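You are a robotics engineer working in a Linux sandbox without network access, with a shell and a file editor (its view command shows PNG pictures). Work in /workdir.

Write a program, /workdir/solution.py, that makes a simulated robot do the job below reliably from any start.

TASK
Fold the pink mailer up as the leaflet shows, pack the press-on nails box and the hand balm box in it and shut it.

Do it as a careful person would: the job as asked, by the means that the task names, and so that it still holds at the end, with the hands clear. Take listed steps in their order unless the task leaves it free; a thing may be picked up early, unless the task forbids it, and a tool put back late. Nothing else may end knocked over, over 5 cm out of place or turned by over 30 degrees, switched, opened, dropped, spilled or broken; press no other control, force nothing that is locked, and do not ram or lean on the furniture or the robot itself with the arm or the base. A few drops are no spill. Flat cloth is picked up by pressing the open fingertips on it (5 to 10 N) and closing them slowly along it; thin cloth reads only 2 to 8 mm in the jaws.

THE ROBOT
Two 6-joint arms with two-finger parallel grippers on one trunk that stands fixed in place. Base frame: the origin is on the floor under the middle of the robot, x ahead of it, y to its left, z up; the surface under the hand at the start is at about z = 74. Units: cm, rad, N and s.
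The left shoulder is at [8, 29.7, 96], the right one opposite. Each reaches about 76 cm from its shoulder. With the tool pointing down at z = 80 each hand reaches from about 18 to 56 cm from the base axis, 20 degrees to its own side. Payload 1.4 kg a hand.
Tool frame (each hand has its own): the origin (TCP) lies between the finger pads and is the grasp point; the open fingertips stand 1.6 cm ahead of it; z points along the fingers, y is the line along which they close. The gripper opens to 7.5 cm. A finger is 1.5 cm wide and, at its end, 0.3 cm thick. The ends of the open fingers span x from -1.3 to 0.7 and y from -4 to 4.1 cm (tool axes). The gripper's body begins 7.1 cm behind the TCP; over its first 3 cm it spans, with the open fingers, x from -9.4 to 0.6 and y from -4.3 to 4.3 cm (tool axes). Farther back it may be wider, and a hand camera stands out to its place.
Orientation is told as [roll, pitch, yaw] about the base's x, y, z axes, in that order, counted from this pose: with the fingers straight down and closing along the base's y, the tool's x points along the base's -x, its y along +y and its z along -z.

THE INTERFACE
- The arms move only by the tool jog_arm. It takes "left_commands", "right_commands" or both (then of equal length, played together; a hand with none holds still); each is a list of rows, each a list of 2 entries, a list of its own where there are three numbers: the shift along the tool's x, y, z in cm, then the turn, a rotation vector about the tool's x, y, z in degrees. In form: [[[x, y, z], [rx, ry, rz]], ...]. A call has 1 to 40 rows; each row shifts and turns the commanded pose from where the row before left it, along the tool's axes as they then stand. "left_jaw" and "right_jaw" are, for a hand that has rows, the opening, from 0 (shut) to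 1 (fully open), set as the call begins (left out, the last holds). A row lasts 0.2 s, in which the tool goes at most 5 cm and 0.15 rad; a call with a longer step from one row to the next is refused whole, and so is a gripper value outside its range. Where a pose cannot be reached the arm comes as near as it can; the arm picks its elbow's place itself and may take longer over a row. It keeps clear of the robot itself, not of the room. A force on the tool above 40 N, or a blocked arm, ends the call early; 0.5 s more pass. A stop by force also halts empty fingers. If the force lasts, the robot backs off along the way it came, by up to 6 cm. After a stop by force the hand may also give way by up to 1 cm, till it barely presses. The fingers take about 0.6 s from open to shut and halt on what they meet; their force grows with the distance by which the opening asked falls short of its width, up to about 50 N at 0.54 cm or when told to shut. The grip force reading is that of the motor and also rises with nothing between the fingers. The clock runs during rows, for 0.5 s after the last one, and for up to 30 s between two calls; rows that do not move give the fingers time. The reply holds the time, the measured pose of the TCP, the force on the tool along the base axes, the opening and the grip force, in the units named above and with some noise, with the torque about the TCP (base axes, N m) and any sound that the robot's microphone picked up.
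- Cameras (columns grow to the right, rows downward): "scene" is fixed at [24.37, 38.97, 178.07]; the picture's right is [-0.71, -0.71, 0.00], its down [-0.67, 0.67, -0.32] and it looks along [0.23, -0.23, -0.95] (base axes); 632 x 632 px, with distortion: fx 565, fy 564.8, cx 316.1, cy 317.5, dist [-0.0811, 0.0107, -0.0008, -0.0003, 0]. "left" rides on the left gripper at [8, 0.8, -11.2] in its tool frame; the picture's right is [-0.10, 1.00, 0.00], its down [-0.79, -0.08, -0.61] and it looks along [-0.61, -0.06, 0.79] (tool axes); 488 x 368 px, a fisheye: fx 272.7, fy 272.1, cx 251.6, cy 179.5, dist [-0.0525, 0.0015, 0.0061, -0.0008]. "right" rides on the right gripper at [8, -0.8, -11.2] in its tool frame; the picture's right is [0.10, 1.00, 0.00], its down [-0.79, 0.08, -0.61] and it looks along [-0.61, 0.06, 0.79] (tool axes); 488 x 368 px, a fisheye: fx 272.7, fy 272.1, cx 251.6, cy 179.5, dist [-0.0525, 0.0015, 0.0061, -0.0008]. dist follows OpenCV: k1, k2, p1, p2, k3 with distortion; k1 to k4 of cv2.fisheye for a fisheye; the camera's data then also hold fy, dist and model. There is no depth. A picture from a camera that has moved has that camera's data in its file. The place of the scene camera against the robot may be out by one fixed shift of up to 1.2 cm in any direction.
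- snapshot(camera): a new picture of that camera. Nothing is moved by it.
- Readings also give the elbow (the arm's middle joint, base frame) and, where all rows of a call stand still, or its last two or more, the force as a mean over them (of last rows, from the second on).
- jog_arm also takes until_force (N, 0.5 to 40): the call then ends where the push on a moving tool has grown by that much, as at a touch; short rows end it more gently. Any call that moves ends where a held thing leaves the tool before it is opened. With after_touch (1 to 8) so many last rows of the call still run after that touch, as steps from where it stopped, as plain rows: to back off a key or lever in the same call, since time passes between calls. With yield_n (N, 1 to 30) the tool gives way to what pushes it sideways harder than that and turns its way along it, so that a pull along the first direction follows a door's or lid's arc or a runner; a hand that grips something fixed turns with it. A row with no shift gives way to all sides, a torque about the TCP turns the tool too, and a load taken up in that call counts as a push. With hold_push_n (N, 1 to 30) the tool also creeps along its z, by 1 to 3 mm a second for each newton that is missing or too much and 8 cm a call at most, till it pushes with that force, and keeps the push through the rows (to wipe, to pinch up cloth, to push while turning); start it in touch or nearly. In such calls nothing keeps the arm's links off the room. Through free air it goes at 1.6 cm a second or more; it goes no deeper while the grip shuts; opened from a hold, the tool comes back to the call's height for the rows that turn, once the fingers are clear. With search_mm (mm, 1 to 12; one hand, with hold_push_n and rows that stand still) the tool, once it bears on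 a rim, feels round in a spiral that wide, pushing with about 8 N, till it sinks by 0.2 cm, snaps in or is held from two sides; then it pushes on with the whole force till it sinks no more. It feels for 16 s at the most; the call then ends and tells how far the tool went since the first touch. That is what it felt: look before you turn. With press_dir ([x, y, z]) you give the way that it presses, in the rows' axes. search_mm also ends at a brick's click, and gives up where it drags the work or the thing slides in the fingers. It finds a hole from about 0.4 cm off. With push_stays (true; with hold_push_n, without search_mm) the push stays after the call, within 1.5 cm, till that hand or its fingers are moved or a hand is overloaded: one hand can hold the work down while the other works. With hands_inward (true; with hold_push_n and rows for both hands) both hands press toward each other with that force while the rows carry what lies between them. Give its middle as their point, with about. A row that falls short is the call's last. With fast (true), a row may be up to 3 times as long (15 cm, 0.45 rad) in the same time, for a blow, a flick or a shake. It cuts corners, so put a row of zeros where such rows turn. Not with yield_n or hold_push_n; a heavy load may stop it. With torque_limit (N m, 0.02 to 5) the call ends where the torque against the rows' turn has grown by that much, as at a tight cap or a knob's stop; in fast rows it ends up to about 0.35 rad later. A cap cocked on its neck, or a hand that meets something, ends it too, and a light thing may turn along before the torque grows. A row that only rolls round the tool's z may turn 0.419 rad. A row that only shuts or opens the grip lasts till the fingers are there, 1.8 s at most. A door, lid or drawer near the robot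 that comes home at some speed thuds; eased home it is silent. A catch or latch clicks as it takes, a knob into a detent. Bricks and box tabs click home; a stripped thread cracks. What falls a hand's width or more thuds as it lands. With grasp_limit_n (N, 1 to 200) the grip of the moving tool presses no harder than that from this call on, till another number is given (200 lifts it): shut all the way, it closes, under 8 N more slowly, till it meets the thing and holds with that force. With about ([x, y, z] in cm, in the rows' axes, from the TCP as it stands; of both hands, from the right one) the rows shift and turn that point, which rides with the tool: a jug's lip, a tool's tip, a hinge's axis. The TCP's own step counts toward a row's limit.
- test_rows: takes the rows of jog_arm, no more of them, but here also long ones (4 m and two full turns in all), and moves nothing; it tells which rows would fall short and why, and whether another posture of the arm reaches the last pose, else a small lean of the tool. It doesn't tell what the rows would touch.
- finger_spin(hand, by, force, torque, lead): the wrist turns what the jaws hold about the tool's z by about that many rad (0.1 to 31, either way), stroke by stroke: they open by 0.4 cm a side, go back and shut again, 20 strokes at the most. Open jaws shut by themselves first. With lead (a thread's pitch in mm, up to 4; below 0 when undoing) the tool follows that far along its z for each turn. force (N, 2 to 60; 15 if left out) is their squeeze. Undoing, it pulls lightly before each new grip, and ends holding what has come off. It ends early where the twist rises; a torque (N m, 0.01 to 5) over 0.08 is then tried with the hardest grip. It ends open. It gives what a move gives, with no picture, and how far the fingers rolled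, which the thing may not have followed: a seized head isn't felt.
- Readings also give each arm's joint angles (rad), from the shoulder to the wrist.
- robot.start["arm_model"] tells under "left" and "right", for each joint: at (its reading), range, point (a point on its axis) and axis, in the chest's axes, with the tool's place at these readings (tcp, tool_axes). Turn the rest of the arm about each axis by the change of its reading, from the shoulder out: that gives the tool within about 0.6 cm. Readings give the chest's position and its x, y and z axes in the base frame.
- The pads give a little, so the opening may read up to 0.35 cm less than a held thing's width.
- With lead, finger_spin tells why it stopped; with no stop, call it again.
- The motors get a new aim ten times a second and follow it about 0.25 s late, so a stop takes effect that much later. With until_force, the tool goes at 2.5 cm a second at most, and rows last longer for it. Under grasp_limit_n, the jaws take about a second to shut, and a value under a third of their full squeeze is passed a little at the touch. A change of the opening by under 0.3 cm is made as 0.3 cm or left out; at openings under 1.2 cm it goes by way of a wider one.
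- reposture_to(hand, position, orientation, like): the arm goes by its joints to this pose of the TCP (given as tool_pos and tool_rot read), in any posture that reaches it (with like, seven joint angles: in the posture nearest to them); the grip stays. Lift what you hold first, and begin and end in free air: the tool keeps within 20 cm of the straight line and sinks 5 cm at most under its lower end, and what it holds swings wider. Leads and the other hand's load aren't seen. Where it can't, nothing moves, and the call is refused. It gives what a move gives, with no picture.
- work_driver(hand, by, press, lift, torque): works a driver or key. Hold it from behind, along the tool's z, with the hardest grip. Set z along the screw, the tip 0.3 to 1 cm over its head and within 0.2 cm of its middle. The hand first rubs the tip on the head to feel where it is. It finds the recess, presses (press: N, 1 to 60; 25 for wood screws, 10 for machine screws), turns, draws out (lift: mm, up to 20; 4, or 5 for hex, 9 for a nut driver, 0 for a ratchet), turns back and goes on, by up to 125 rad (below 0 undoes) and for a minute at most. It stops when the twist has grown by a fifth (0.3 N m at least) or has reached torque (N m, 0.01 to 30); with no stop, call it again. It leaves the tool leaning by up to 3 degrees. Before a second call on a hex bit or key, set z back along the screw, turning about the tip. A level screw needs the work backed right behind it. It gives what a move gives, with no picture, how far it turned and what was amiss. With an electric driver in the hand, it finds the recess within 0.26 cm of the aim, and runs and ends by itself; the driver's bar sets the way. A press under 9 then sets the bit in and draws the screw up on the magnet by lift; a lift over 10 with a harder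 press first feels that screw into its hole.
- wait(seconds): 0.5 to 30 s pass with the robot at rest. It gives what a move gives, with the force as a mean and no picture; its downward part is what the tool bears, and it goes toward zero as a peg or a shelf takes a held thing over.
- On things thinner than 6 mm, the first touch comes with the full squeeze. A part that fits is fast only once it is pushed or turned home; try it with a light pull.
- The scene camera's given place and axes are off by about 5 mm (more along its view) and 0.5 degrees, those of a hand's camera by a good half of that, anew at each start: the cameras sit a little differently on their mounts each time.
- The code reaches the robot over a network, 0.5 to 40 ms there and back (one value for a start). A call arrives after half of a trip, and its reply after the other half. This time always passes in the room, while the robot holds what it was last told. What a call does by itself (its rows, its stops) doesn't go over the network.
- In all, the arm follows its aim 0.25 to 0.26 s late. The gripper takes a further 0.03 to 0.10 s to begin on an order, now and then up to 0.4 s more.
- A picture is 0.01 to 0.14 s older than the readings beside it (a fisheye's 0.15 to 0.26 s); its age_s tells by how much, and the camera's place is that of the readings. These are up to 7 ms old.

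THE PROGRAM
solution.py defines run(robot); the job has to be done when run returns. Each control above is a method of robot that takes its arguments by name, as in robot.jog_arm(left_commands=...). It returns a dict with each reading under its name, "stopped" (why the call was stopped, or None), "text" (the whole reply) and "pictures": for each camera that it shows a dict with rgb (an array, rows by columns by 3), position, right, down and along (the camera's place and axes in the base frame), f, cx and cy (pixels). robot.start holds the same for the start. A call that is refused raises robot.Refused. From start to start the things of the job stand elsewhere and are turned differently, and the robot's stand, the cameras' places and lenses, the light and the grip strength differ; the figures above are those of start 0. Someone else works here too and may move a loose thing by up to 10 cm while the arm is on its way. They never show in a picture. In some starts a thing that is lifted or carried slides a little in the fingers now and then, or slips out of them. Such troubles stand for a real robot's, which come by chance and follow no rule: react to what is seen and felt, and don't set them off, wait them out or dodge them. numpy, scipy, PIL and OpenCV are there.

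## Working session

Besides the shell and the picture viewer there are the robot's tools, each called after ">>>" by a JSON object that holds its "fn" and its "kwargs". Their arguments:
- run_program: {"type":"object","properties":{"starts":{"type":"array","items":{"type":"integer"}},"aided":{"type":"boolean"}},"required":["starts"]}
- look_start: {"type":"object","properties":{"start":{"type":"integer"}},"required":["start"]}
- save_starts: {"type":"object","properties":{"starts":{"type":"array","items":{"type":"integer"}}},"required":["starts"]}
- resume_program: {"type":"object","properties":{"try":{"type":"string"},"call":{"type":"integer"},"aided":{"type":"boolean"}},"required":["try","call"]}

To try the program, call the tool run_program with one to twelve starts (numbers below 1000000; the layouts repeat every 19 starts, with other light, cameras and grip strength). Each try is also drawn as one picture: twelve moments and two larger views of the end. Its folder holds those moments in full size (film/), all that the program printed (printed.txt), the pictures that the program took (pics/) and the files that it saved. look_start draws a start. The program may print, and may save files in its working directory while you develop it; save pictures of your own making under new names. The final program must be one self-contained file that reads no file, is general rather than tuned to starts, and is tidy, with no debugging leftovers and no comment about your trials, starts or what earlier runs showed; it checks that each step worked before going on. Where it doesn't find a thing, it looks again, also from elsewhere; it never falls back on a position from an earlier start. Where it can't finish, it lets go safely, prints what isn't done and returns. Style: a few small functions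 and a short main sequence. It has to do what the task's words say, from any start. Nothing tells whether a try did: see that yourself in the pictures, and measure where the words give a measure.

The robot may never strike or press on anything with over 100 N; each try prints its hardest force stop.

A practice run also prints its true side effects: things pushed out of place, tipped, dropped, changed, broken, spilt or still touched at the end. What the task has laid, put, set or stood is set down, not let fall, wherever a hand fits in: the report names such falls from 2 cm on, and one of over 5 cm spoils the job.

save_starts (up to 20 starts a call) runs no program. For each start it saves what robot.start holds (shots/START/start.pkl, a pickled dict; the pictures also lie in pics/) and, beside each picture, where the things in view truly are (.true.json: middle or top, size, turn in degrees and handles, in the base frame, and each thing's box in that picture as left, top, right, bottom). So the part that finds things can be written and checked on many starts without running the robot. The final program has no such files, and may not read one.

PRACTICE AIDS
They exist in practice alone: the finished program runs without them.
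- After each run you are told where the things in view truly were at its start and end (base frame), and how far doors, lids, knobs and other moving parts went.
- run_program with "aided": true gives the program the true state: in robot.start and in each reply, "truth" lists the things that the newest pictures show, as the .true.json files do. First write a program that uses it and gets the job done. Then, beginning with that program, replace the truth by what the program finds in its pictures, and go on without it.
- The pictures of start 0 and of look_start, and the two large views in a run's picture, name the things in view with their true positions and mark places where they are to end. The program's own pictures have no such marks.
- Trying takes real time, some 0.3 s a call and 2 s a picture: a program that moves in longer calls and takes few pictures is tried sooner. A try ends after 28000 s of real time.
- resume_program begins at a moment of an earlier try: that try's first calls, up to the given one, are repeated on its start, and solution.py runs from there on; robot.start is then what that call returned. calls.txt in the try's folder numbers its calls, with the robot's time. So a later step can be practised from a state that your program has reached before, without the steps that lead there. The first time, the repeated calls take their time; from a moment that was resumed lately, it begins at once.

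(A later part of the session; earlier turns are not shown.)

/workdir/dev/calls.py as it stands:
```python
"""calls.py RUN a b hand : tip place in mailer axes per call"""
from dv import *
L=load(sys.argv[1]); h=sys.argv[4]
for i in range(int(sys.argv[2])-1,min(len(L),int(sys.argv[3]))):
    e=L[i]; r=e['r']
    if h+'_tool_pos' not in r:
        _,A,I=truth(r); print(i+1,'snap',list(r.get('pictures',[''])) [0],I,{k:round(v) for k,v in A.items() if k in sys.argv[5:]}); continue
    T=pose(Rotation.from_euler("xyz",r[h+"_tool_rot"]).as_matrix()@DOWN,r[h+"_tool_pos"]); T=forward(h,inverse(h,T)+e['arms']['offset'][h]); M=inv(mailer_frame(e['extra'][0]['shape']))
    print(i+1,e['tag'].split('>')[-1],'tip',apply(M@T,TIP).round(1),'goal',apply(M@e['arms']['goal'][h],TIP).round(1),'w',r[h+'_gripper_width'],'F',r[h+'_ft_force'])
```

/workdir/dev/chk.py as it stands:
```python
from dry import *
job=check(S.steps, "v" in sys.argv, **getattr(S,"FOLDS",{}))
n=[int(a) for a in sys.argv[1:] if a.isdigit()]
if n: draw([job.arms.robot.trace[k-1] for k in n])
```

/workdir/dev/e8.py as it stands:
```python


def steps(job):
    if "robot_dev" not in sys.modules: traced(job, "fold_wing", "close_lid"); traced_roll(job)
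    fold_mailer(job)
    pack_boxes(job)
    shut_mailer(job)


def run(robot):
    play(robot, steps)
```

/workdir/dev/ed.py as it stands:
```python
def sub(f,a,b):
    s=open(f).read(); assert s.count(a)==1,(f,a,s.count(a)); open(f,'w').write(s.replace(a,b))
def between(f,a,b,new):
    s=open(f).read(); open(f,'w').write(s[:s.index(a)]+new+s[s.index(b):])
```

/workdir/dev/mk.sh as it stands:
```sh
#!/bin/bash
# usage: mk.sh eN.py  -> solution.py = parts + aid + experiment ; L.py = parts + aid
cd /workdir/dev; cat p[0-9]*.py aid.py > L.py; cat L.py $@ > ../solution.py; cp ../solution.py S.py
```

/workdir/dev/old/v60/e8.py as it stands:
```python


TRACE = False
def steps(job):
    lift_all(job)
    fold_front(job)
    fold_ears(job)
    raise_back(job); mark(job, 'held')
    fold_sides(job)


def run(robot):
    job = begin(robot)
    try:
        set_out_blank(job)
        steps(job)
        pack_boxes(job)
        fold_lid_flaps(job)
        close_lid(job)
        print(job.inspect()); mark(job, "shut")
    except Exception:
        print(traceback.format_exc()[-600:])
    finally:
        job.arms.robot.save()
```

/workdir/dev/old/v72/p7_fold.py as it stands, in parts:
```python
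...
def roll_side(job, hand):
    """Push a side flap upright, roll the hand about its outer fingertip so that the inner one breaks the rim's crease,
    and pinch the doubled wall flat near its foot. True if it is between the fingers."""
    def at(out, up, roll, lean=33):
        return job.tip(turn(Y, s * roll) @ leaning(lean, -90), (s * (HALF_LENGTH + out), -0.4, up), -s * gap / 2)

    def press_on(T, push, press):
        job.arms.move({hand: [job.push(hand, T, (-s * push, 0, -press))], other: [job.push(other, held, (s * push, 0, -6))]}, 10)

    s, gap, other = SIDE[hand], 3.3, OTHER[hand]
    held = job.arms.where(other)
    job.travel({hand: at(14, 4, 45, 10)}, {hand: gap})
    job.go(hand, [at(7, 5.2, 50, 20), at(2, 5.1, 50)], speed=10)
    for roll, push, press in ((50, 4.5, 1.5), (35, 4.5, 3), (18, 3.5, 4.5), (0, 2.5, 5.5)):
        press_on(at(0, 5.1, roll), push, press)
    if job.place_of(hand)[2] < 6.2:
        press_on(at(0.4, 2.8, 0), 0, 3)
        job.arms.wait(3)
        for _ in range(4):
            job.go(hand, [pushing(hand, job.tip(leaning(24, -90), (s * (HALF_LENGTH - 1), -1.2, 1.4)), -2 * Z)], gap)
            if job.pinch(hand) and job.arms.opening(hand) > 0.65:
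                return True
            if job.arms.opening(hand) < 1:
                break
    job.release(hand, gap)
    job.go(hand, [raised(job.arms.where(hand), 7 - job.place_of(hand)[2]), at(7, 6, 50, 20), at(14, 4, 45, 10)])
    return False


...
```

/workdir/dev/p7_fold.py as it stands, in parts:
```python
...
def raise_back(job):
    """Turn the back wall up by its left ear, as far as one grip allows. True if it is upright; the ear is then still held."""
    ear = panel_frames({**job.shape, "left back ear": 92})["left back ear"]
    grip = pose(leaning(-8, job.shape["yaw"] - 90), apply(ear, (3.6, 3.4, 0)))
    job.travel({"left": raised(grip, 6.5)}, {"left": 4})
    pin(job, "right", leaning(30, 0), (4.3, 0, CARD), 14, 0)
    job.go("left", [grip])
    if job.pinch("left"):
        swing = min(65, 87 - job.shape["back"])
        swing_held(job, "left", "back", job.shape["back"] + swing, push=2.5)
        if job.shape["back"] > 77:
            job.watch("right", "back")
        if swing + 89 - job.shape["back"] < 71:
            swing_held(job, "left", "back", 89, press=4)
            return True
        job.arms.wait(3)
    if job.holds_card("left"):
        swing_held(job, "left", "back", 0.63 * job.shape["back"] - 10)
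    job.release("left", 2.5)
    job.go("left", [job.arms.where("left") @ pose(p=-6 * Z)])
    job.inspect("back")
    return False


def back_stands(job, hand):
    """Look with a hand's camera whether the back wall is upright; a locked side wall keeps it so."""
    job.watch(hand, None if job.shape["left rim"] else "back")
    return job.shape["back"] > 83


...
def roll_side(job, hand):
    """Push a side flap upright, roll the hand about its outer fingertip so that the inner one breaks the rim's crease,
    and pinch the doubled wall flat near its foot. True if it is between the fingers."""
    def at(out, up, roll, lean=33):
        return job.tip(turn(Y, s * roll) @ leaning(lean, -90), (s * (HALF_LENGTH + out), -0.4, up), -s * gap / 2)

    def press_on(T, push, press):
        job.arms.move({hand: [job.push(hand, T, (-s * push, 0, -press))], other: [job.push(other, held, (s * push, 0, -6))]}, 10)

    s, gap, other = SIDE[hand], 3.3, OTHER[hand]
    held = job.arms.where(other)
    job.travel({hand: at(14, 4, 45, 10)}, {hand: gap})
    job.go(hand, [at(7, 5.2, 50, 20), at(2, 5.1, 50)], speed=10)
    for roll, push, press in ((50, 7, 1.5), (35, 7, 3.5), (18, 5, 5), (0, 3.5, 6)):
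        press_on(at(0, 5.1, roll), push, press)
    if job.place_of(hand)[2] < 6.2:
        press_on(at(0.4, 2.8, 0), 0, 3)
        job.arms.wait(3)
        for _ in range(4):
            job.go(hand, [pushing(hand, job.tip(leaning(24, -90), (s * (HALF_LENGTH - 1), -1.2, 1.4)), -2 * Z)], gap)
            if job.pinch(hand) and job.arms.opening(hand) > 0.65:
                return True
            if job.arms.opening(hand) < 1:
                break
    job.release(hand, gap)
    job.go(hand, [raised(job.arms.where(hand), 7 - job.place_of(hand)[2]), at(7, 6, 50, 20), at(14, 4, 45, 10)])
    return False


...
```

>>> {"fn": "resume_program", "kwargs": {"try": "072_start9", "call": 245, "aided": true}}

```text
start 9: the program ran to its end; ended at 423 s after 98 calls; force stops 0; side effects: order box right side is still touched; order box right inner is still touched; picture: runs/075_start9/film.png
truly, at the start (base frame, cm): pink mailer middle [29.8, 18.8, 74.1], turned -108.0 degrees; press-on nails box middle [41.9, -17.1, 75.6], turned -66.0 degrees; pink mailer inside top [30.2, 18.6, 74.3], turned -108.0 degrees; hand balm box middle [50.5, -13.4, 75.6], turned -66.0 degrees; pink mailer left back ear middle [41.4, 27.0, 74.1], turned to 0.0 degrees (shut 90.0, open 0.0); pink mailer left outer wall middle [33.7, 30.4, 74.1], turned to -0.0 degrees (shut 90.0, open 0.0); pink mailer back wall middle [37.9, 16.1, 74.1], turned to -0.0 degrees (shut 90.0, open 0.0); guest towel middle [28.6, -39.0, 76.1], its own corners [[24.2, -34.2, 74.3], [30.2, -40.5, 74.6], [36.5, -49.0, 74.6], [33.8, -28.4, 74.5]], 35% lying open; pink mailer left wall top middle [34.7, 33.5, 74.1], turned to 0.0 degrees (shut 90.0, open 0.0); pink mailer left inner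 wall middle [35.7, 36.5, 74.1], turned to 0.0 degrees (shut 90.0, open 0.0); pink mailer left lid wing middle [49.2, 23.2, 74.1], turned to 0.0 degrees (shut 90.0, open 0.0); pink mailer left front ear middle [25.4, 32.3, 74.1], turned to -0.0 degrees (shut 90.0, open 0.0); pink mailer front wall middle [21.7, 21.5, 74.1], turned to 0.0 degrees (shut 90.0, open 0.0); pink mailer lid middle [45.9, 13.4, 74.1], turned to -0.0 degrees (shut 90.0, open 0.0); pink mailer right back ear middle [34.2, 5.2, 74.1], turned to 0.0 degrees (shut 90.0, open 0.0); pink mailer right outer wall middle [26.0, 7.1, 74.1], turned to -0.0 degrees (shut 90.0, open 0.0)
truly, at the end (base frame, cm): pink mailer middle [38.2, 18.8, 74.2], turned -90.0 degrees; press-on nails box middle [41.9, -17.1, 75.6], turned -66.0 degrees; pink mailer inside top [38.6, 18.8, 74.3], turned -90.0 degrees; hand balm box middle [50.5, -13.4, 75.6], turned -66.0 degrees; pink mailer left outer wall middle [38.1, 28.2, 77.1], turned to 89.6 degrees (shut 90.0, open 0.0); pink mailer left inner wall middle [38.1, 27.5, 77.2], turned to 97.8 degrees (shut 90.0, open 0.0); pink mailer right outer wall middle [38.2, 9.5, 77.1], turned to 89.8 degrees (shut 90.0, open 0.0); pink mailer right inner wall middle [38.2, 10.1, 77.2], turned to 100.1 degrees (shut 90.0, open 0.0); pink mailer right front ear middle [35.1, 9.8, 76.9], turned to 89.5 degrees (shut 90.0, open 0.0); pink mailer left front ear middle [35.0, 27.8, 77.0], turned to 89.5 degrees (shut 90.0, open 0.0); pink mailer left wall top middle [38.1, 27.8, 80.0], turned to 81.4 degrees (shut 90.0, open 0.0); pink mailer right wall top middle [38.2, 9.8, 80.0], turned to 80.4 degrees (shut 90.0, open 0.0); pink mailer right back ear middle [41.5, 9.8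, 77.0], turned to 89.5 degrees (shut 90.0, open 0.0); pink mailer front wall middle [32.5, 18.8, 77.0], turned to 89.9 degrees (shut 90.0, open 0.0); pink mailer back wall middle [43.9, 18.9, 77.1], turned to 88.7 degrees (shut 90.0, open 0.0); pink mailer left lid wing middle [44.2, 29.2, 85.6], turned to -1.4 degrees (shut 90.0, open 0.0)
truly, parts that move: pink mailer left back ear turns from 90 (shut) to 0 (open) degrees: 0 at the start, 0 to 172 on the way, 89.5 at the end; pink mailer left outer wall turns from 90 (shut) to 0 (open) degrees: -0 at the start, -0.2 to 90.8 on the way, 89.6 at the end; pink mailer back wall turns from 90 (shut) to 0 (open) degrees: -0 at the start, -0 to 90 on the way, 88.7 at the end; pink mailer left wall top turns from 90 (shut) to 0 (open) degrees: 0 at the start, -0.4 to 98.4 on the way, 81.4 at the end; pink mailer left inner wall turns from 90 (shut) to 0 (open) degrees: 0 at the start, 0 to 111.6 on the way, 97.8 at the end; pink mailer left lid wing turns from 90 (shut) to 0 (open) degrees: 0 at the start, -1.4 to 0.2 on the way, -1.4 at the end; pink mailer left front ear turns from 90 (shut) to 0 (open) degrees: -0 at the start, -76 to 172 on the way, 89.5 at the end; pink mailer front wall turns from 90 (shut) to 0 (open) degrees: 0 at the start, 0 to 160.3 on the way, 89.9 at the end
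```

```bash
cd /workdir; cat > o6.sh <<'E'
#!/bin/bash
# roll traces
for d in /workdir/runs/$1; do echo "== ${d##*/}"; grep -E '~|SOUND|FAIL fold_side|!!|TROUBLE|Error' $d/out.txt | grep -v "left the tool" | sed -E 's/\| est.*\| true/|/; s/SOUND at call ([0-9]+).*(click|thud).*/\2 \1/' | cut -c1-170; done
E
chmod +x o6.sh; ./o6.sh '07[45]*'
```

```text
== 074_start5
 ~0.0,5.2/51: 91 21 25 ~-0.4,5.7/37: 91 36 31 ~-0.8,6.0/21: 91 38 47 ~-1.1,5.5/3: 91 39 76 ~-0.6,3.2/2: 91 41 104 ~-0.8,1.7/0: 91 56 124
TROUBLE the left wall's tabs would not click home
== 075_start9
 ~-0.6,5.3/52: 91 19 36 ~-0.7,5.2/37: 91 39 37 ~-0.8,5.1/20: 91 62 37 ~-0.8,4.5/2: 91 91 35 ~-0.1,2.2/1: 90 98 55 ~-0.7,1.4/0: 90 68 112
   click 291
 ~-0.6,5.6/52: 91 19 33 ~-0.6,5.4/37: 91 34 38 ~-0.5,5.1/20: 91 60 38 ~-0.5,4.8/2: 91 76 44 ~0.1,2.6/1: 90 99 50 ~-0.4,1.6/-0: 90 75 106
   click 340
```

```bash
cd /workdir/dev; python3 - <<'E'
from ed import *
sub('p7_fold.py','((50, 7, 1.5), (35, 7, 3.5), (18, 5, 5), (0, 3.5, 6))','((50, 4.5, 1.5), (35, 4.5, 3), (18, 3.5, 4.5), (0, 2.5, 5.5))')
sub('p7_fold.py','min(65, 87 - job.shape["back"])','min(65, 81 - job.shape["back"])')
sub('p7_fold.py','swing + 89 - job.shape["back"] < 71','swing + 88.5 - job.shape["back"] < 71')
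sub('p7_fold.py','"back", 89, press=4','"back", 88.5, press=4')
sub('p7_fold.py','return job.shape["back"] > 83','return 84 < job.shape["back"] < 91.5')
E
python3 calls.py 072_start5 239 262 left B lid; grep -h "raise_back\|hold_side" ../runs/072*/out.txt | sed -E 's/(R|L)[otiFB]=[0-9-]+ ?//g' | cut -c1-150; cat b1.py
```

```text
239 wrapped tip [-8.7  6.6  9.7] goal [-8.9  6.7  9.8] w 3.99 F [-8.7, 2.7, -0.3]
240 wrapped tip [-8.6  6.7  9.8] goal [-8.9  6.7  9.8] w 3.99 F [-5.2, 3.3, -0.2]
241 travel tip [-8.6  6.7  9.8] goal [-8.9  6.7  9.8] w 3.99 F [-6.7, 2.2, -0.4]
242 travel tip [-8.6  6.7  9.8] goal [-8.9  6.7  9.8] w 3.99 F [-5.4, 2.1, 0.5]
243 wrapped tip [-8.6  6.7  9.8] goal [-8.9  6.7  9.8] w 3.99 F [-5.8, 2.0, -1.0]
244 wrapped tip [-8.6  6.7  3.4] goal [-8.9  6.7  3.3] w 3.99 F [0.7, 0.9, 1.4]
245 wrapped tip [-8.6  6.5  3.3] goal [-8.9  6.7  3.3] w 0.21 F [0.3, -0.6, 1.4]
246 wrapped tip [-8.4  3.1  2.9] goal [-9.2  1.6  1. ] w 0.21 F [-4.2, 1.6, 14.3]
247 travel tip [-8.3  3.2  2.9] goal [-9.2  1.6  1. ] w 0.21 F [-2.6, 1.1, 9.9]
248 travel tip [-8.3  3.3  2.9] goal [-9.2  1.6  1. ] w 0.21 F [-3.4, 1.4, 10.8]
249 travel tip [-8.3  3.3  2.9] goal [-9.2  1.6  1. ] w 0.21 F [-3.3, 0.3, 10.4]
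250 snap scene ([39.4, 8.5, 74.1], -87.0, 0) {'B': 90, 'lid': -4}
251 snap right ([39.4, 8.5, 74.1], -87.0, 0) {'B': 90, 'lid': -4}
252 wrapped tip [-8.4  3.1  2.8] goal [-9.3  1.2  0.9] w 0.21 F [0.0, 1.0, 10.0]
253 hold_side tip [-8.4  3.1  2.8] goal [-9.3  1.2  0.9] w 0.21 F [0.6, 1.1, 10.6]
254 hold_side tip [-8.4  3.1  2.8] goal [-9.3  1.2  0.9] w 0.21 F [0.2, 1.4, 9.2]
255 snap scene ([39.4, 8.5, 74.1], -87.0, 0) {'B': 92, 'lid': -4}
256 snap right ([39.4, 8.5, 74.1], -87.0, 0) {'B': 92, 'lid': -4}
257 hold_side tip [-8.4  3.2  2.8] goal [-9.4  1.3  0.9] w 0.21 F [0.3, 1.3, 9.5]
258 hold_side tip [-8.4  3.2  2.8] goal [-9.4  1.3  0.9] w 0.21 F [0.2, 1.6, 10.2]
259 hold_side tip [-8.4  3.2  2.8] goal [-9.4  1.3  0.9] w 0.21 F [0.2, 0.2, 9.5]
260 hold_side tip [-8.4  3.2  2.8] goal [-9.4  1.3  0.9] w 0.21 F [-0.6, 1.5, 8.8]
261 hold_side tip [-8.5  3.4  3.1] goal [-8.4  3.2  2.8] w 0.21 F [-0.6, 4.4, -0.8]
262 hold_side tip [-8.2  3.6  3.3] goal [-8.4  3.2  2.8] w 3.51 F [-1.0, 1.8, -0.6]
@@ 209 t=270.2 FAIL raise_back  | est 35.5 17.5 -78.0 | true ([36.2, 17.7, 74.1], -78.0, 0) F=90 
@@ 223 t=293.2 ok raise_back  | est 35.5 17.4 -76.9 B=89 | true ([36.1, 17.7, 74.1], -77.0, 0) F=90 B=87 lid=-1
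@@ 233 t=304.0 ok hold_side right | est 35.5 17.4 -76.9 B=89 | true ([36.1, 17.7, 74.1], -77.0, 0) F=90 B=90 lid=-1
@@ 209 t=261.3 FAIL raise_back  | est 36.5 13.7 -82.6 | true ([35.8, 13.2, 74.2], -83.0, 0) F=90 
@@ 223 t=283.5 ok raise_back  | est 36.7 13.4 -81.4 B=89 | true ([35.6, 13.3, 74.1], -81.0, 0) F=90 B=88 lid=-1
@@ 233 t=294.5 ok hold_side right | est 36.6 13.4 -81.3 B=89 | true ([35.6, 13.3, 74.1], -81.0, 0) F=90 B=89 lid=-1
@@ 217 t=270.6 FAIL raise_back  | est 36.6 16.7 -90.9 | true ([37.8, 16.6, 74.2], -92.0, 0) F=90 
@@ 240 t=302.5 FAIL raise_back  | est 36.2 16.6 -90.1 | true ([37.5, 16.4, 74.2], -91.0, 0) F=90 
@@ 254 t=324.6 ok raise_back  | est 36.4 16.5 -89.6 B=89 | true ([37.5, 16.4, 74.1], -90.0, 0) F=90 B=83 
@@ 264 t=334.8 ok hold_side right | est 36.3 16.4 -89.4 B=89 | true ([37.4, 16.4, 74.2], -90.0, 0) F=90 B=88 
@@ 209 t=261.6 FAIL raise_back  | est 35.7 20.6 -91.7 | true ([36.9, 20.4, 74.2], -92.0, 0) F=90 
@@ 223 t=283.8 ok raise_back  | est 36.1 20.4 -92.3 B=89 | true ([36.9, 20.4, 74.1], -92.0, 0) F=90 B=88 lid=-2
@@ 233 t=294.1 ok hold_side right | est 36.2 20.4 -92.3 B=89 | true ([36.9, 20.4, 74.1], -92.0, 0) F=90 B=90 lid=-2
@@ 223 t=278.8 FAIL raise_back  | est 35.3 11.9 -89.8 | true ([36.8, 11.9, 74.2], -90.0, 0) F=90 
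@@ 237 t=300.7 ok raise_back  | est 35.3 11.9 -89.7 B=89 | true ([36.8, 11.9, 74.1], -90.0, 0) F=90 B=80 
@@ 247 t=311.1 ok hold_side right | est 35.3 11.8 -89.6 B=89 | true ([36.8, 11.9, 74.1], -90.0, 0) F=90 B=89 
@@ 238 t=296.9 FAIL raise_back  | est 38.4 9.5 -85.0 | true ([39.1, 8.5, 74.1], -87.0, 0) F=90 
@@ 252 t=318.9 ok raise_back  | est 38.4 9.4 -85.1 B=89 | true ([39.4, 8.5, 74.1], -87.0, 0) F=90 B=90 lid=-4
@@ 262 t=329.5 ok hold_side right | est 38.4 9.3 -84.9 B=88 | true ([39.4, 8.5, 74.1], -87.0, 0) F=90 B=92 lid=-4
@@ 221 t=288.6 FAIL raise_back  | est 35.7 11.4 -94.4 | true ([35.9, 12.0, 74.2], -94.0, 0) F=91 
@@ 244 t=320.6 FAIL raise_back  | est 34.9 11.2 -91.4 | true ([35.3, 11.7, 74.1], -91.0, 0) F=91 
@@ 258 t=342.4 ok raise_back  | est 35.0 11.0 -90.1 B=89 | true ([35.1, 11.8, 74.1], -89.0, 0) F=91 B=88 lid=-1
@@ 268 t=353.4 ok hold_side right | est 35.0 11.0 -90.0 B=89 | true ([35.1, 11.8, 74.2], -89.0, 0) F=91 B=90 lid=-1
@@ 221 t=284.9 FAIL raise_back  | est 37.1 16.2 -93.3 | true ([37.0, 16.0, 74.2], -94.0, 0) F=90 
@@ 235 t=306.9 ok raise_back  | est 37.2 15.8 -93.7 B=89 | true ([37.0, 16.0, 74.1], -94.0, 0) F=90 B=90 lid=-1
@@ 245 t=317.0 ok hold_side right | est 37.3 15.9 -93.9 B=89 | true ([37.0, 16.0, 74.1], -94.0, 0) F=90 B=90 lid=-1
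"""raise_back stats"""
from dv import *
for d in sorted(sum((glob.glob('/workdir/runs/'+g) for g in sys.argv[1:]),[])):
    L=pickle.load(open(d+'/log.pkl','rb')); out=[]
    for i,e in enumerate(L[:-1]):
        if 'raise_back' in e['tag'] or 'hold_side' in e['tag'] or 'carry' in e['tag'] and len(out)<12:
            if e['name']=='snapshot' and L[i+1]['name']!='snapshot':
                A={};I=None
                for x in L[i-2:i+1]:
                    if x['name']=='snapshot': _,a,ii=truth(x['r']); A.update(a); I=ii or I
                out.append(f"B{A.get('B',-1):.0f}/{L[i+1]['extra'][0]['shape']['back']:.0f}"+(f"t{I[2]}" if I and I[2] else "")+(f"lid{A['lid']:.0f}" if abs(A.get('lid',0))>1 else ""))
            elif e['tag'].endswith('swing_held>wrapped') or e['tag'].endswith('swing_held'):
                T=inv(mailer_frame(e['extra'][0]['shape']))@forward('left',inverse('left',rpose(e['r'],'left'))+e['arms']['offset']['left'])
                out.append(f"[{np.degrees(np.arctan2(T[1,2],-T[2,2])):.0f}° z{apply(T,TIP)[2]:.1f} F{e['r']['left_ft_force'][2]:.0f}]")
        if 'fold_over' in e['tag'] and out: break
    print(d[-10:].replace('start',''),*out)
```

```bash
cd /workdir/dev; ./mk.sh e8.py; python3 chk.py | grep -E "plate|J[0-9]|hands|table|time|Error"; cat p[0-9]*.py > ../solution.py; mkdir -p old/v76; cp p[0-9]*.py old/v76; python3 -m pyflakes ../solution.py 2>&1 | head
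```

```text
python3.13: No module named pyflakes
Traceback (most recent call last):
  File "/workdir/dev/chk.py", line 2, in <module>
    job=check(S.steps, "v" in sys.argv, **getattr(S,"FOLDS",{}))
  File "/workdir/dev/dry.py", line 134, in check
    program(job)
    ~~~~~~~^^^^^
  File "/workdir/dev/S.py", line 1460, in steps
    fold_mailer(job)
    ~~~~~~~~~~~^^^^^
  File "/workdir/dev/S.py", line 1036, in fold_mailer
    insist(f"the {hand} wall would not fold", 5, fold_side, job, hand, y)
    ~~~~~~^^^^^^^^^^^^^^^^^^^^^^^^^^^^^^^^^^^^^^^^^^^^^^^^^^^^^^^^^^^^^^^
  File "/workdir/dev/S.py", line 1404, in insist
    return _insist(problem, tries, logged, *arguments)
  File "/workdir/dev/S.py", line 539, in insist
    if not any(step(*arguments) for _ in range(tries)):
           ~~~^^^^^^^^^^^^^^^^^^^^^^^^^^^^^^^^^^^^^^^^
  File "/workdir/dev/S.py", line 539, in <genexpr>
    if not any(step(*arguments) for _ in range(tries)):
               ~~~~^^^^^^^^^^^^
  File "/workdir/dev/S.py", line 1401, in logged
    ok = step(*a)
  File "/workdir/dev/S.py", line 1010, in fold_side
    insist("the mailer could not be moved", 4, carry, job, other, 38.5, y)
    ~~~~~~^^^^^^^^^^^^^^^^^^^^^^^^^^^^^^^^^^^^^^^^^^^^^^^^^^^^^^^^^^^^^^^^
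  File "/workdir/dev/S.py", line 1404, in insist
    return _insist(problem, tries, logged, *arguments)
  File "/workdir/dev/S.py", line 540, in insist
    raise Trouble(problem)
S.Trouble: the mailer could not be moved
```

```bash
cd /workdir/dev; grep -n "84" dry.py | head -3; sed -i '/back/s/\b84\b/85/' dry.py; ./mk.sh e8.py; python3 chk.py | grep -E "plate|J[0-9]|hands|table|time|Error"; cat p[0-9]*.py > ../solution.py
```

```text
66:                    Q = np.vstack([P[h], apply(self.T[h], wide[h])]); low("plate", np.maximum(Q[:, 0] - 15, Q[:, 2] - 84.5).min())
99:            if f == "back" and job.shape[f] > 77: job.shape[f] = 84
126:ALL = dict(a=(37.5, 9, -89), b=(35, 23, -91), c=(38, 16, -84), d=(36, 11, -84), e=(33.5, 15, -90), f=(35, 16.5, -86), g=(32, 13.5, -94), h=(37, 14, -88))
#274 stands:2>inspect:1>travel:7(1) hands=1.5a
#298 fold_front_ear:2>swing_flap:12>travel:8(1) lJ6=9.2b
#300 fold_front_ear:2>swing_flap:12>travel:9(1) lJ6=9.2b
#504 fold_back_ear:5>fold_over:11(2) hands=2.1b
#1187 fold_wing:3>swing_flap:12>travel:8(1) lJ6=8.9a
#1189 fold_wing:3>swing_flap:12>travel:9(1) lJ6=8.9a
time 532
```

>>> {"fn": "run_program", "kwargs": {"starts": [96,98,103,105,107,109,110,111,112,100]}}

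```text
start 96: the program ran to its end; ended at 709 s after 546 calls; force stops 0; side effects: none; picture: runs/076_start96/film.png
truly, at the start (base frame, cm): pink mailer middle [31.6, 16.9, 74.1], turned -119.0 degrees; press-on nails box middle [58.2, -20.2, 75.6], turned -137.0 degrees; pink mailer inside top [31.9, 16.7, 74.3], turned -119.0 degrees; hand balm box middle [64.6, -27.0, 75.6], turned -137.0 degrees; guest towel middle [33.6, -44.0, 76.1], its own corners [[29.2, -39.2, 74.3], [35.2, -45.5, 74.6], [41.5, -54.0, 74.6], [38.8, -33.4, 74.5]], 35% lying open; pink mailer right outer wall middle [25.6, 6.2, 74.1], turned to -0.0 degrees (shut 90.0, open 0.0); pink mailer right front ear middle [18.6, 11.0, 74.1], turned to -0.0 degrees (shut 90.0, open 0.0); pink mailer right wall top middle [24.0, 3.3, 74.1], turned to 0.0 degrees (shut 90.0, open 0.0); pink mailer right inner wall middle [22.5, 0.6, 74.1], turned to 0.0 degrees (shut 90.0, open 0.0); pink mailer front wall middle [24.2, 21.0, 74.1], turned to 0.0 degrees (shut 90.0, open 0.0); pink mailer right back ear middle [33.3, 2.7, 74.1], turned to 0.0 degrees (shut 90.0, open 0.0); pink mailer back wall middle [39.1, 12.7, 74.1], turned to -0.0 degrees (shut 90.0, open 0.0); pink mailer right lid wing middle [41.4, -0.5, 74.1], turned to 0.0 degrees (shut 90.0, open 0.0); pink mailer lid middle [46.4, 8.6, 74.1], turned to -0.0 degrees (shut 90.0, open 0.0); pink mailer left outer wall middle [37.6, 27.5, 74.1], turned to -0.0 degrees (shut 90.0, open 0.0); pink mailer left front ear middle [29.9, 31.0, 74.1], turned to -0.0 degrees (shut 90.0, open 0.0)
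truly, at the end (base frame, cm): pink mailer middle [35.6, 14.9, 74.1], turned -85.0 degrees; pink mailer right wall top middle [36.4, 5.9, 80.0], turned to 81.1 degrees (shut 90.0, open 0.0); pink mailer left wall top middle [34.8, 23.9, 80.0], turned to 81.4 degrees (shut 90.0, open 0.0); pink mailer right outer wall middle [36.5, 5.6, 77.1], turned to 89.6 degrees (shut 90.0, open 0.0); pink mailer left outer wall middle [34.8, 24.2, 77.1], turned to 89.6 degrees (shut 90.0, open 0.0); pink mailer right inner wall middle [36.4, 6.3, 77.2], turned to 98.1 degrees (shut 90.0, open 0.0); pink mailer left inner wall middle [34.8, 23.5, 77.2], turned to 97.8 degrees (shut 90.0, open 0.0); pink mailer front wall middle [29.9, 14.4, 77.0], turned to 89.3 degrees (shut 90.0, open 0.0); pink mailer tuck flap middle [30.2, 14.4, 76.9], turned to 88.2 degrees (shut 90.0, open 0.0); pink mailer lid middle [35.7, 14.9, 79.7], turned to 91.3 degrees (shut 90.0, open 0.0); pink mailer back wall middle [41.2, 15.4, 77.1], turned to 91.1 degrees (shut 90.0, open 0.0); order board middle [61.3, -23.5, 74.4], turned -137.0 degrees; staff t-shirt middle [40.6, 68.8, 79.0], its own corners (two of the hem, then the upper outer ends) [[44.9, 78.8, 74.6], [43.1, 75.5, 74.5], [36.6, 78.5, 77.5], [38.1, 78.5, 74.8]], the middle of its top edge [38.4, 63.0, 82.2], 12% lying open; wash tub middle [40.0, 68.5, 78.0], turned 0.0 degrees; guest towel middle [33.6, -44.0, 76.1], its own corners [[29.2, -39.2, 74.3], [35.2, -45.5, 74.6], [41.5, -54.0, 74.6], [38.8, -33.4, 74.5]], 35% lying open
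truly, parts that move: pink mailer right outer wall turns from 90 (shut) to 0 (open) degrees: -0 at the start, -0.1 to 90.5 on the way, 89.6 at the end; pink mailer right front ear turns from 90 (shut) to 0 (open) degrees: -0 at the start, -74.7 to 172 on the way, 89.5 at the end; pink mailer right wall top turns from 90 (shut) to 0 (open) degrees: 0 at the start, -0.3 to 98.1 on the way, 81.1 at the end; pink mailer right inner wall turns from 90 (shut) to 0 (open) degrees: 0 at the start, 0 to 109.8 on the way, 98.1 at the end; pink mailer front wall turns from 90 (shut) to 0 (open) degrees: 0 at the start, 0 to 159.9 on the way, 89.3 at the end; pink mailer right back ear turns from 90 (shut) to 0 (open) degrees: 0 at the start, 0 to 172 on the way, 89.5 at the end; pink mailer back wall turns from 90 (shut) to 0 (open) degrees: -0 at the start, -0 to 91.3 on the way, 91.1 at the end; pink mailer right lid wing turns from 90 (shut) to 0 (open) degrees: 0 at the start, -0.1 to 172 on the way, 99.7 at the end
The mailer is folded, packed and shut.

start 98: the program ran to its end; ended at 660 s after 514 calls; force stops 0; side effects: none; picture: runs/076_start98/film.png
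truly, at the start (base frame, cm): pink mailer middle [28.9, 16.5, 74.1], turned -118.0 degrees; press-on nails box middle [40.5, -13.8, 75.6], turned -125.0 degrees; pink mailer inside top [29.2, 16.3, 74.3], turned -118.0 degrees; hand balm box middle [48.1, -19.1, 75.6], turned -125.0 degrees; guest towel middle [23.6, -39.0, 76.1], its own corners [[19.2, -34.2, 74.3], [25.2, -40.5, 74.6], [31.5, -49.0, 74.6], [28.8, -28.4, 74.5]], 35% lying open; pink mailer back wall middle [36.4, 12.4, 74.1], turned to -0.0 degrees (shut 90.0, open 0.0); pink mailer front wall middle [21.3, 20.5, 74.1], turned to 0.0 degrees (shut 90.0, open 0.0); pink mailer right outer wall middle [23.1, 5.6, 74.1], turned to -0.0 degrees (shut 90.0, open 0.0); pink mailer right back ear middle [30.9, 2.4, 74.1], turned to 0.0 degrees (shut 90.0, open 0.0); pink mailer left outer wall middle [34.6, 27.3, 74.1], turned to -0.0 degrees (shut 90.0, open 0.0); pink mailer left back ear middle [41.7, 22.6, 74.1], turned to 0.0 degrees (shut 90.0, open 0.0); pink mailer right wall top middle [21.6, 2.8, 74.1], turned to 0.0 degrees (shut 90.0, open 0.0); pink mailer right front ear middle [16.0, 10.3, 74.1], turned to -0.0 degrees (shut 90.0, open 0.0); pink mailer lid middle [43.8, 8.5, 74.1], turned to -0.0 degrees (shut 90.0, open 0.0); pink mailer left front ear middle [26.8, 30.5, 74.1], turned to -0.0 degrees (shut 90.0, open 0.0); pink mailer left wall top middle [36.1, 30.1, 74.1], turned to 0.0 degrees (shut 90.0, open 0.0)
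truly, at the end (base frame, cm): pink mailer middle [35.0, 14.2, 74.1], turned -86.0 degrees; pink mailer left wall top middle [34.3, 23.2, 80.0], turned to 81.9 degrees (shut 90.0, open 0.0); pink mailer right wall top middle [35.7, 5.2, 80.0], turned to 81.9 degrees (shut 90.0, open 0.0); pink mailer left outer wall middle [34.3, 23.6, 77.1], turned to 89.6 degrees (shut 90.0, open 0.0); pink mailer right outer wall middle [35.7, 4.9, 77.1], turned to 89.6 degrees (shut 90.0, open 0.0); pink mailer left inner wall middle [34.3, 22.8, 77.2], turned to 97.4 degrees (shut 90.0, open 0.0); pink mailer right inner wall middle [35.7, 5.6, 77.2], turned to 97.3 degrees (shut 90.0, open 0.0); pink mailer right lid wing middle [35.6, 6.4, 77.6], turned to 99.7 degrees (shut 90.0, open 0.0); pink mailer front wall middle [29.3, 13.8, 77.0], turned to 89.2 degrees (shut 90.0, open 0.0); pink mailer tuck flap middle [29.6, 13.8, 76.9], turned to 88.4 degrees (shut 90.0, open 0.0); pink mailer lid middle [35.0, 14.2, 79.7], turned to 91.2 degrees (shut 90.0, open 0.0); order board middle [44.1, -16.3, 74.4], turned -125.0 degrees; pink mailer back wall middle [40.6, 14.7, 77.1], turned to 91.2 degrees (shut 90.0, open 0.0); guest towel middle [23.6, -39.0, 76.1], its own corners [[19.2, -34.2, 74.3], [25.2, -40.5, 74.6], [31.5, -49.0, 74.6], [28.8, -28.4, 74.5]], 35% lying open; staff t-shirt middle [30.6, 73.8, 79.0], its own corners (two of the hem, then the upper outer ends) [[34.9, 83.8, 74.6], [33.1, 80.5, 74.5], [26.6, 83.5, 77.5], [28.1, 83.5, 74.8]], the middle of its top edge [28.4, 68.0, 82.2], 12% lying open; wash tub middle [30.0, 73.5, 78.0], turned 0.0 degrees
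truly, parts that move: pink mailer back wall turns from 90 (shut) to 0 (open) degrees: -0 at the start, -0 to 91.3 on the way, 91.2 at the end; pink mailer front wall turns from 90 (shut) to 0 (open) degrees: 0 at the start, 0 to 160.4 on the way, 89.2 at the end; pink mailer right outer wall turns from 90 (shut) to 0 (open) degrees: -0 at the start, -0.1 to 90.7 on the way, 89.6 at the end; pink mailer right back ear turns from 90 (shut) to 0 (open) degrees: 0 at the start, 0 to 172 on the way, 89.5 at the end; pink mailer left outer wall turns from 90 (shut) to 0 (open) degrees: -0 at the start, -0.1 to 90.7 on the way, 89.6 at the end; pink mailer left back ear turns from 90 (shut) to 0 (open) degrees: 0 at the start, 0 to 172 on the way, 89.5 at the end; pink mailer right wall top turns from 90 (shut) to 0 (open) degrees: 0 at the start, -0.6 to 98.6 on the way, 81.9 at the end; pink mailer right front ear turns from 90 (shut) to 0 (open) degrees: -0 at the start, -76.4 to 172 on the way, 89.5 at the end
The mailer is folded, packed and shut.

start 103: the program ran to its end; ended at 624 s after 497 calls; force stops 0; side effects: none; picture: runs/076_start103/film.png
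truly, at the start (base frame, cm): pink mailer middle [26.1, 8.5, 74.1], turned -93.0 degrees; press-on nails box middle [46.8, -28.3, 75.6], turned -105.0 degrees; pink mailer inside top [26.5, 8.5, 74.3], turned -93.0 degrees; hand balm box middle [55.8, -30.7, 75.6], turned -105.0 degrees; pink mailer back wall middle [34.7, 8.0, 74.1], turned to -0.0 degrees (shut 90.0, open 0.0); guest towel middle [23.6, -49.0, 76.1], its own corners [[19.2, -44.2, 74.3], [25.2, -50.5, 74.6], [31.5, -59.0, 74.6], [28.8, -38.4, 74.5]], 35% lying open; pink mailer left back ear middle [35.1, 19.5, 74.1], turned to 0.0 degrees (shut 90.0, open 0.0); pink mailer lid middle [43.1, 7.6, 74.1], turned to -0.0 degrees (shut 90.0, open 0.0); pink mailer left outer wall middle [26.8, 20.7, 74.1], turned to -0.0 degrees (shut 90.0, open 0.0); pink mailer right back ear middle [33.9, -3.4, 74.1], turned to 0.0 degrees (shut 90.0, open 0.0); pink mailer left lid wing middle [43.7, 17.9, 74.1], turned to 0.0 degrees (shut 90.0, open 0.0); pink mailer front wall middle [17.6, 8.9, 74.1], turned to 0.0 degrees (shut 90.0, open 0.0); pink mailer right outer wall middle [25.5, -3.7, 74.1], turned to -0.0 degrees (shut 90.0, open 0.0); pink mailer left wall top middle [26.9, 24.0, 74.1], turned to 0.0 degrees (shut 90.0, open 0.0); pink mailer right lid wing middle [42.6, -2.7, 74.1], turned to 0.0 degrees (shut 90.0, open 0.0); pink mailer left front ear middle [18.3, 20.4, 74.1], turned to -0.0 degrees (shut 90.0, open 0.0)
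truly, at the end (base frame, cm): pink mailer left wall top middle [37.0, 23.3, 80.0], turned to 81.4 degrees (shut 90.0, open 0.0); pink mailer right wall top middle [37.4, 5.2, 80.0], turned to 80.5 degrees (shut 90.0, open 0.0); pink mailer left outer wall middle [37.0, 23.6, 77.1], turned to 89.6 degrees (shut 90.0, open 0.0); pink mailer right outer wall middle [37.4, 4.9, 77.1], turned to 89.6 degrees (shut 90.0, open 0.0); pink mailer left inner wall middle [37.0, 22.9, 77.2], turned to 97.8 degrees (shut 90.0, open 0.0); pink mailer right inner wall middle [37.3, 5.6, 77.2], turned to 98.6 degrees (shut 90.0, open 0.0); pink mailer right lid wing middle [37.4, 6.4, 77.6], turned to 99.6 degrees (shut 90.0, open 0.0); pink mailer front wall middle [31.5, 14.1, 77.0], turned to 89.3 degrees (shut 90.0, open 0.0); pink mailer lid middle [37.2, 14.2, 79.7], turned to 91.3 degrees (shut 90.0, open 0.0); pink mailer tuck flap middle [31.8, 14.1, 76.9], turned to 88.2 degrees (shut 90.0, open 0.0); pink mailer back wall middle [42.8, 14.4, 77.1], turned to 91.1 degrees (shut 90.0, open 0.0); staff t-shirt middle [30.6, 63.8, 79.0], its own corners (two of the hem, then the upper outer ends) [[34.9, 73.8, 74.6], [33.1, 70.5, 74.5], [26.6, 73.5, 77.5], [28.1, 73.5, 74.8]], the middle of its top edge [28.4, 58.0, 82.2], 12% lying open; wash tub middle [30.0, 63.5, 78.0], turned 0.0 degrees; order board middle [51.2, -29.4, 74.4], turned -105.0 degrees
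truly, parts that move: pink mailer back wall turns from 90 (shut) to 0 (open) degrees: -0 at the start, -0 to 91.3 on the way, 91.1 at the end; pink mailer left back ear turns from 90 (shut) to 0 (open) degrees: 0 at the start, 0 to 172 on the way, 89.7 at the end; pink mailer lid turns from 90 (shut) to 0 (open) degrees: -0 at the start, -14.9 to 91.3 on the way, 91.3 at the end; pink mailer left outer wall turns from 90 (shut) to 0 (open) degrees: -0 at the start, -0.1 to 90.8 on the way, 89.6 at the end; pink mailer right back ear turns from 90 (shut) to 0 (open) degrees: 0 at the start, 0 to 172 on the way, 89.6 at the end; pink mailer left lid wing turns from 90 (shut) to 0 (open) degrees: 0 at the start, -1.7 to 172 on the way, 99.9 at the end; pink mailer front wall turns from 90 (shut) to 0 (open) degrees: 0 at the start, 0 to 159.7 on the way, 89.3 at the end; pink mailer right outer wall turns from 90 (shut) to 0 (open) degrees: -0 at the start, -0.1 to 90.8 on the way, 89.6 at the end
The mailer is folded, packed and shut.

start 105: the program crashed; ended at 363 s after 272 calls; force stops 0; side effects: order board was pushed out of place; order box left back ear is still touched; picture: runs/076_start105/film.png
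truly, at the start (base frame, cm): pink mailer middle [23.1, 21.4, 74.1], turned -75.0 degrees; press-on nails box middle [42.0, -9.3, 75.6], turned -92.0 degrees; pink mailer inside top [23.5, 21.5, 74.3], turned -75.0 degrees; hand balm box middle [51.3, -9.6, 75.6], turned -92.0 degrees; guest towel middle [23.6, -39.0, 76.1], its own corners [[19.2, -34.2, 74.3], [25.2, -40.5, 74.6], [31.5, -49.0, 74.6], [28.8, -28.4, 74.5]], 35% lying open; pink mailer back wall middle [31.3, 23.7, 74.1], turned to -0.0 degrees (shut 90.0, open 0.0); pink mailer lid middle [39.4, 25.9, 74.1], turned to -0.0 degrees (shut 90.0, open 0.0); pink mailer left back ear middle [28.2, 34.7, 74.1], turned to 0.0 degrees (shut 90.0, open 0.0); pink mailer left lid wing middle [36.8, 35.9, 74.1], turned to 0.0 degrees (shut 90.0, open 0.0); pink mailer left outer wall middle [19.8, 33.2, 74.1], turned to -0.0 degrees (shut 90.0, open 0.0); pink mailer right back ear middle [34.2, 12.5, 74.1], turned to 0.0 degrees (shut 90.0, open 0.0); pink mailer right lid wing middle [42.2, 15.9, 74.1], turned to 0.0 degrees (shut 90.0, open 0.0); pink mailer left wall top middle [19.0, 36.3, 74.1], turned to 0.0 degrees (shut 90.0, open 0.0); pink mailer right outer wall middle [26.3, 9.6, 74.1], turned to -0.0 degrees (shut 90.0, open 0.0); pink mailer front wall middle [14.9, 19.1, 74.1], turned to 0.0 degrees (shut 90.0, open 0.0); pink mailer tuck flap middle [47.2, 28.0, 74.1], turned to -0.0 degrees (shut 90.0, open 0.0)
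truly, at the end (base frame, cm): pink mailer middle [35.2, 14.3, 74.1], turned -86.0 degrees; press-on nails box middle [46.3, -11.7, 75.6], turned -96.0 degrees; pink mailer inside top [35.6, 14.3, 74.3], turned -86.0 degrees; hand balm box middle [55.4, -12.5, 75.6], turned -96.0 degrees; pink mailer left back ear middle [38.4, 23.6, 77.4], turned to 87.3 degrees (shut 90.0, open 0.0); pink mailer left outer wall middle [34.4, 26.5, 74.2], turned to 0.1 degrees (shut 90.0, open 0.0); pink mailer left front ear middle [31.5, 22.6, 76.9], turned to 99.7 degrees (shut 90.0, open 0.0); pink mailer left wall top middle [34.2, 29.7, 74.2], turned to 0.2 degrees (shut 90.0, open 0.0); pink mailer left lid wing middle [42.6, 25.1, 85.3], turned to -0.0 degrees (shut 90.0, open 0.0); pink mailer back wall middle [41.5, 14.7, 77.0], turned to 77.5 degrees (shut 90.0, open 0.0); pink mailer left inner wall middle [34.0, 32.8, 74.9], turned to 15.0 degrees (shut 90.0, open 0.0); pink mailer lid middle [43.3, 14.8, 85.2], turned to -0.0 degrees (shut 90.0, open 0.0); pink mailer front wall middle [29.6, 13.9, 77.0], turned to 90.1 degrees (shut 90.0, open 0.0); pink mailer right inner wall middle [36.4, -4.3, 74.8], turned to 12.8 degrees (shut 90.0, open 0.0); pink mailer right wall top middle [36.2, -1.2, 74.2], turned to -0.5 degrees (shut 90.0, open 0.0); pink mailer right back ear middle [39.6, 6.0, 77.4], turned to 100.3 degrees (shut 90.0, open 0.0)
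truly, parts that move: pink mailer back wall turns from 90 (shut) to 0 (open) degrees: -0 at the start, -0 to 77.5 on the way, 77.5 at the end; pink mailer lid turns from 90 (shut) to 0 (open) degrees: -0 at the start, -0 to -0 on the way, -0 at the end; pink mailer left back ear turns from 90 (shut) to 0 (open) degrees: 0 at the start, 0 to 172 on the way, 87.3 at the end; pink mailer left lid wing turns from 90 (shut) to 0 (open) degrees: 0 at the start, 0 to 0.1 on the way, -0 at the end; pink mailer left outer wall turns from 90 (shut) to 0 (open) degrees: -0 at the start, -0.1 to 0.1 on the way, 0.1 at the end; pink mailer right back ear turns from 90 (shut) to 0 (open) degrees: 0 at the start, 0 to 172 on the way, 100.3 at the end; pink mailer right lid wing turns from 90 (shut) to 0 (open) degrees: 0 at the start, 0 to 0.1 on the way, 0.1 at the end; pink mailer left wall top turns from 90 (shut) to 0 (open) degrees: 0 at the start, 0 to 4.2 on the way, 0.2 at the end
Traceback (most recent call last):
  File "solution.py", line 1281, in run
    stage(job)
    ~~~~~^^^^^
  File "solution.py", line 1034, in fold_mailer
    insist("the back wall would not stand", 6, raise_back, job)
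    ~~~~~~^^^^^^^^^^^^^^^^^^^^^^^^^^^^^^^^^^^^^^^^^^^^^^^^^^^^^
  File "solution.py", line 539, in insist
    if not any(step(*arguments) for _ in range(tries)):
           ~~~^^^^^^^^^^^^^^^^^^^^^^^^^^^^^^^^^^^^^^^^
  File "solution.py", line 539, in <genexpr>
    if not any(step(*arguments) for _ in range(tries)):
               ~~~~^^^^^^^^^^^^
  File "solution.py", line 914, in raise_back
    job.watch("right", "back")
    ~~~~~~~~~^^^^^^^^^^^^^^^^^
  File "solution.py", line 648, in watch
    self.track(["scene", hand], fold)
    ~~~~~~~~~~^^^^^^^^^^^^^^^^^^^^^^^
  File "solution.py", line 636, in track
    fits.append(fit_mailer(outlines, search_mailer(outlines[0].view, self.shape, 40)[0]))
                                     ~~~~~~~~~~~~~^^^^^^^^^^^^^^^^^^^^^^^^^^^^^^^^^^
  File "solution.py", line 562, in search_mailer
    score, *place = best_match(evidence, outlines_at, shape["yaw"] + np.arange(-turns, turns, 4))
                    ~~~~~~~~~~^^^^^^^^^^^^^^^^^^^^^^^^^^^^^^^^^^^^^^^^^^^^^^^^^^^^^^^^^^^^^^^^^^^
  File "solution.py", line 338, in best_match
    _, score, _, corner = cv2.minMaxLoc(cv2.matchTemplate(evidence, figure / figure.sum(), cv2.TM_CCORR))
                                        ~~~~~~~~~~~~~~~~~^^^^^^^^^^^^^^^^^^^^^^^^^^^^^^^^^^^^^^^^^^^^^^^
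cv2.error: OpenCV(4.12.0) /io/opencv/modules/imgproc/src/templmatch.cpp:1179: error: (-215:Assertion failed) _img.size().height <= _templ.size().height && _img.size().width <= _templ.size().width in function 'matchTemplate'

start 107: the program ran to its end; ended at 635 s after 507 calls; force stops 0; side effects: none; picture: runs/076_start107/film.png
truly, at the start (base frame, cm): pink mailer middle [38.9, 15.9, 74.1], turned -80.0 degrees; press-on nails box middle [49.1, -14.3, 75.6], turned -118.0 degrees; pink mailer inside top [39.3, 16.0, 74.3], turned -80.0 degrees; hand balm box middle [57.3, -18.7, 75.6], turned -118.0 degrees; guest towel middle [33.6, -44.0, 76.1], its own corners [[29.2, -39.2, 74.3], [35.2, -45.5, 74.6], [41.5, -54.0, 74.6], [38.8, -33.4, 74.5]], 35% lying open; pink mailer front wall middle [30.5, 14.4, 74.1], turned to 0.0 degrees (shut 90.0, open 0.0); pink mailer left front ear middle [28.5, 25.7, 74.1], turned to -0.0 degrees (shut 90.0, open 0.0); pink mailer right front ear middle [32.6, 3.1, 74.1], turned to -0.0 degrees (shut 90.0, open 0.0); pink mailer left outer wall middle [36.7, 28.0, 74.1], turned to -0.0 degrees (shut 90.0, open 0.0); pink mailer right outer wall middle [41.1, 3.9, 74.1], turned to -0.0 degrees (shut 90.0, open 0.0); pink mailer left wall top middle [36.1, 31.2, 74.1], turned to 0.0 degrees (shut 90.0, open 0.0); pink mailer back wall middle [47.3, 17.5, 74.1], turned to -0.0 degrees (shut 90.0, open 0.0); pink mailer right wall top middle [41.6, 0.7, 74.1], turned to 0.0 degrees (shut 90.0, open 0.0); pink mailer left inner wall middle [35.5, 34.3, 74.1], turned to 0.0 degrees (shut 90.0, open 0.0); pink mailer left back ear middle [45.1, 28.7, 74.1], turned to 0.0 degrees (shut 90.0, open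 0.0); pink mailer right inner wall middle [42.2, -2.4, 74.1], turned to 0.0 degrees (shut 90.0, open 0.0)
truly, at the end (base frame, cm): pink mailer middle [35.1, 13.9, 74.1], turned -85.0 degrees; pink mailer right wall top middle [35.8, 4.9, 80.0], turned to 80.8 degrees (shut 90.0, open 0.0); pink mailer left wall top middle [34.3, 22.9, 80.0], turned to 82.1 degrees (shut 90.0, open 0.0); pink mailer right outer wall middle [35.8, 4.6, 77.1], turned to 89.6 degrees (shut 90.0, open 0.0); pink mailer left outer wall middle [34.3, 23.2, 77.1], turned to 89.6 degrees (shut 90.0, open 0.0); pink mailer right inner wall middle [35.7, 5.3, 77.2], turned to 98.4 degrees (shut 90.0, open 0.0); pink mailer left inner wall middle [34.4, 22.5, 77.2], turned to 97.1 degrees (shut 90.0, open 0.0); pink mailer front wall middle [29.4, 13.5, 77.0], turned to 89.3 degrees (shut 90.0, open 0.0); pink mailer lid middle [35.1, 13.9, 79.7], turned to 91.4 degrees (shut 90.0, open 0.0); pink mailer tuck flap middle [29.7, 13.5, 76.9], turned to 88.2 degrees (shut 90.0, open 0.0); pink mailer back wall middle [40.6, 14.4, 77.1], turned to 91.0 degrees (shut 90.0, open 0.0); order board middle [53.1, -16.4, 74.4], turned -118.0 degrees; staff t-shirt middle [40.6, 68.8, 79.0], its own corners (two of the hem, then the upper outer ends) [[44.9, 78.8, 74.6], [43.1, 75.5, 74.5], [36.6, 78.5, 77.5], [38.1, 78.5, 74.8]], the middle of its top edge [38.4, 63.0, 82.2], 12% lying open; wash tub middle [40.0, 68.5, 78.0], turned 0.0 degrees; guest towel middle [33.6, -44.0, 76.1], its own corners [[29.2, -39.2, 74.3], [35.2, -45.5, 74.6], [41.5, -54.0, 74.6], [38.8, -33.4, 74.5]], 35% lying open
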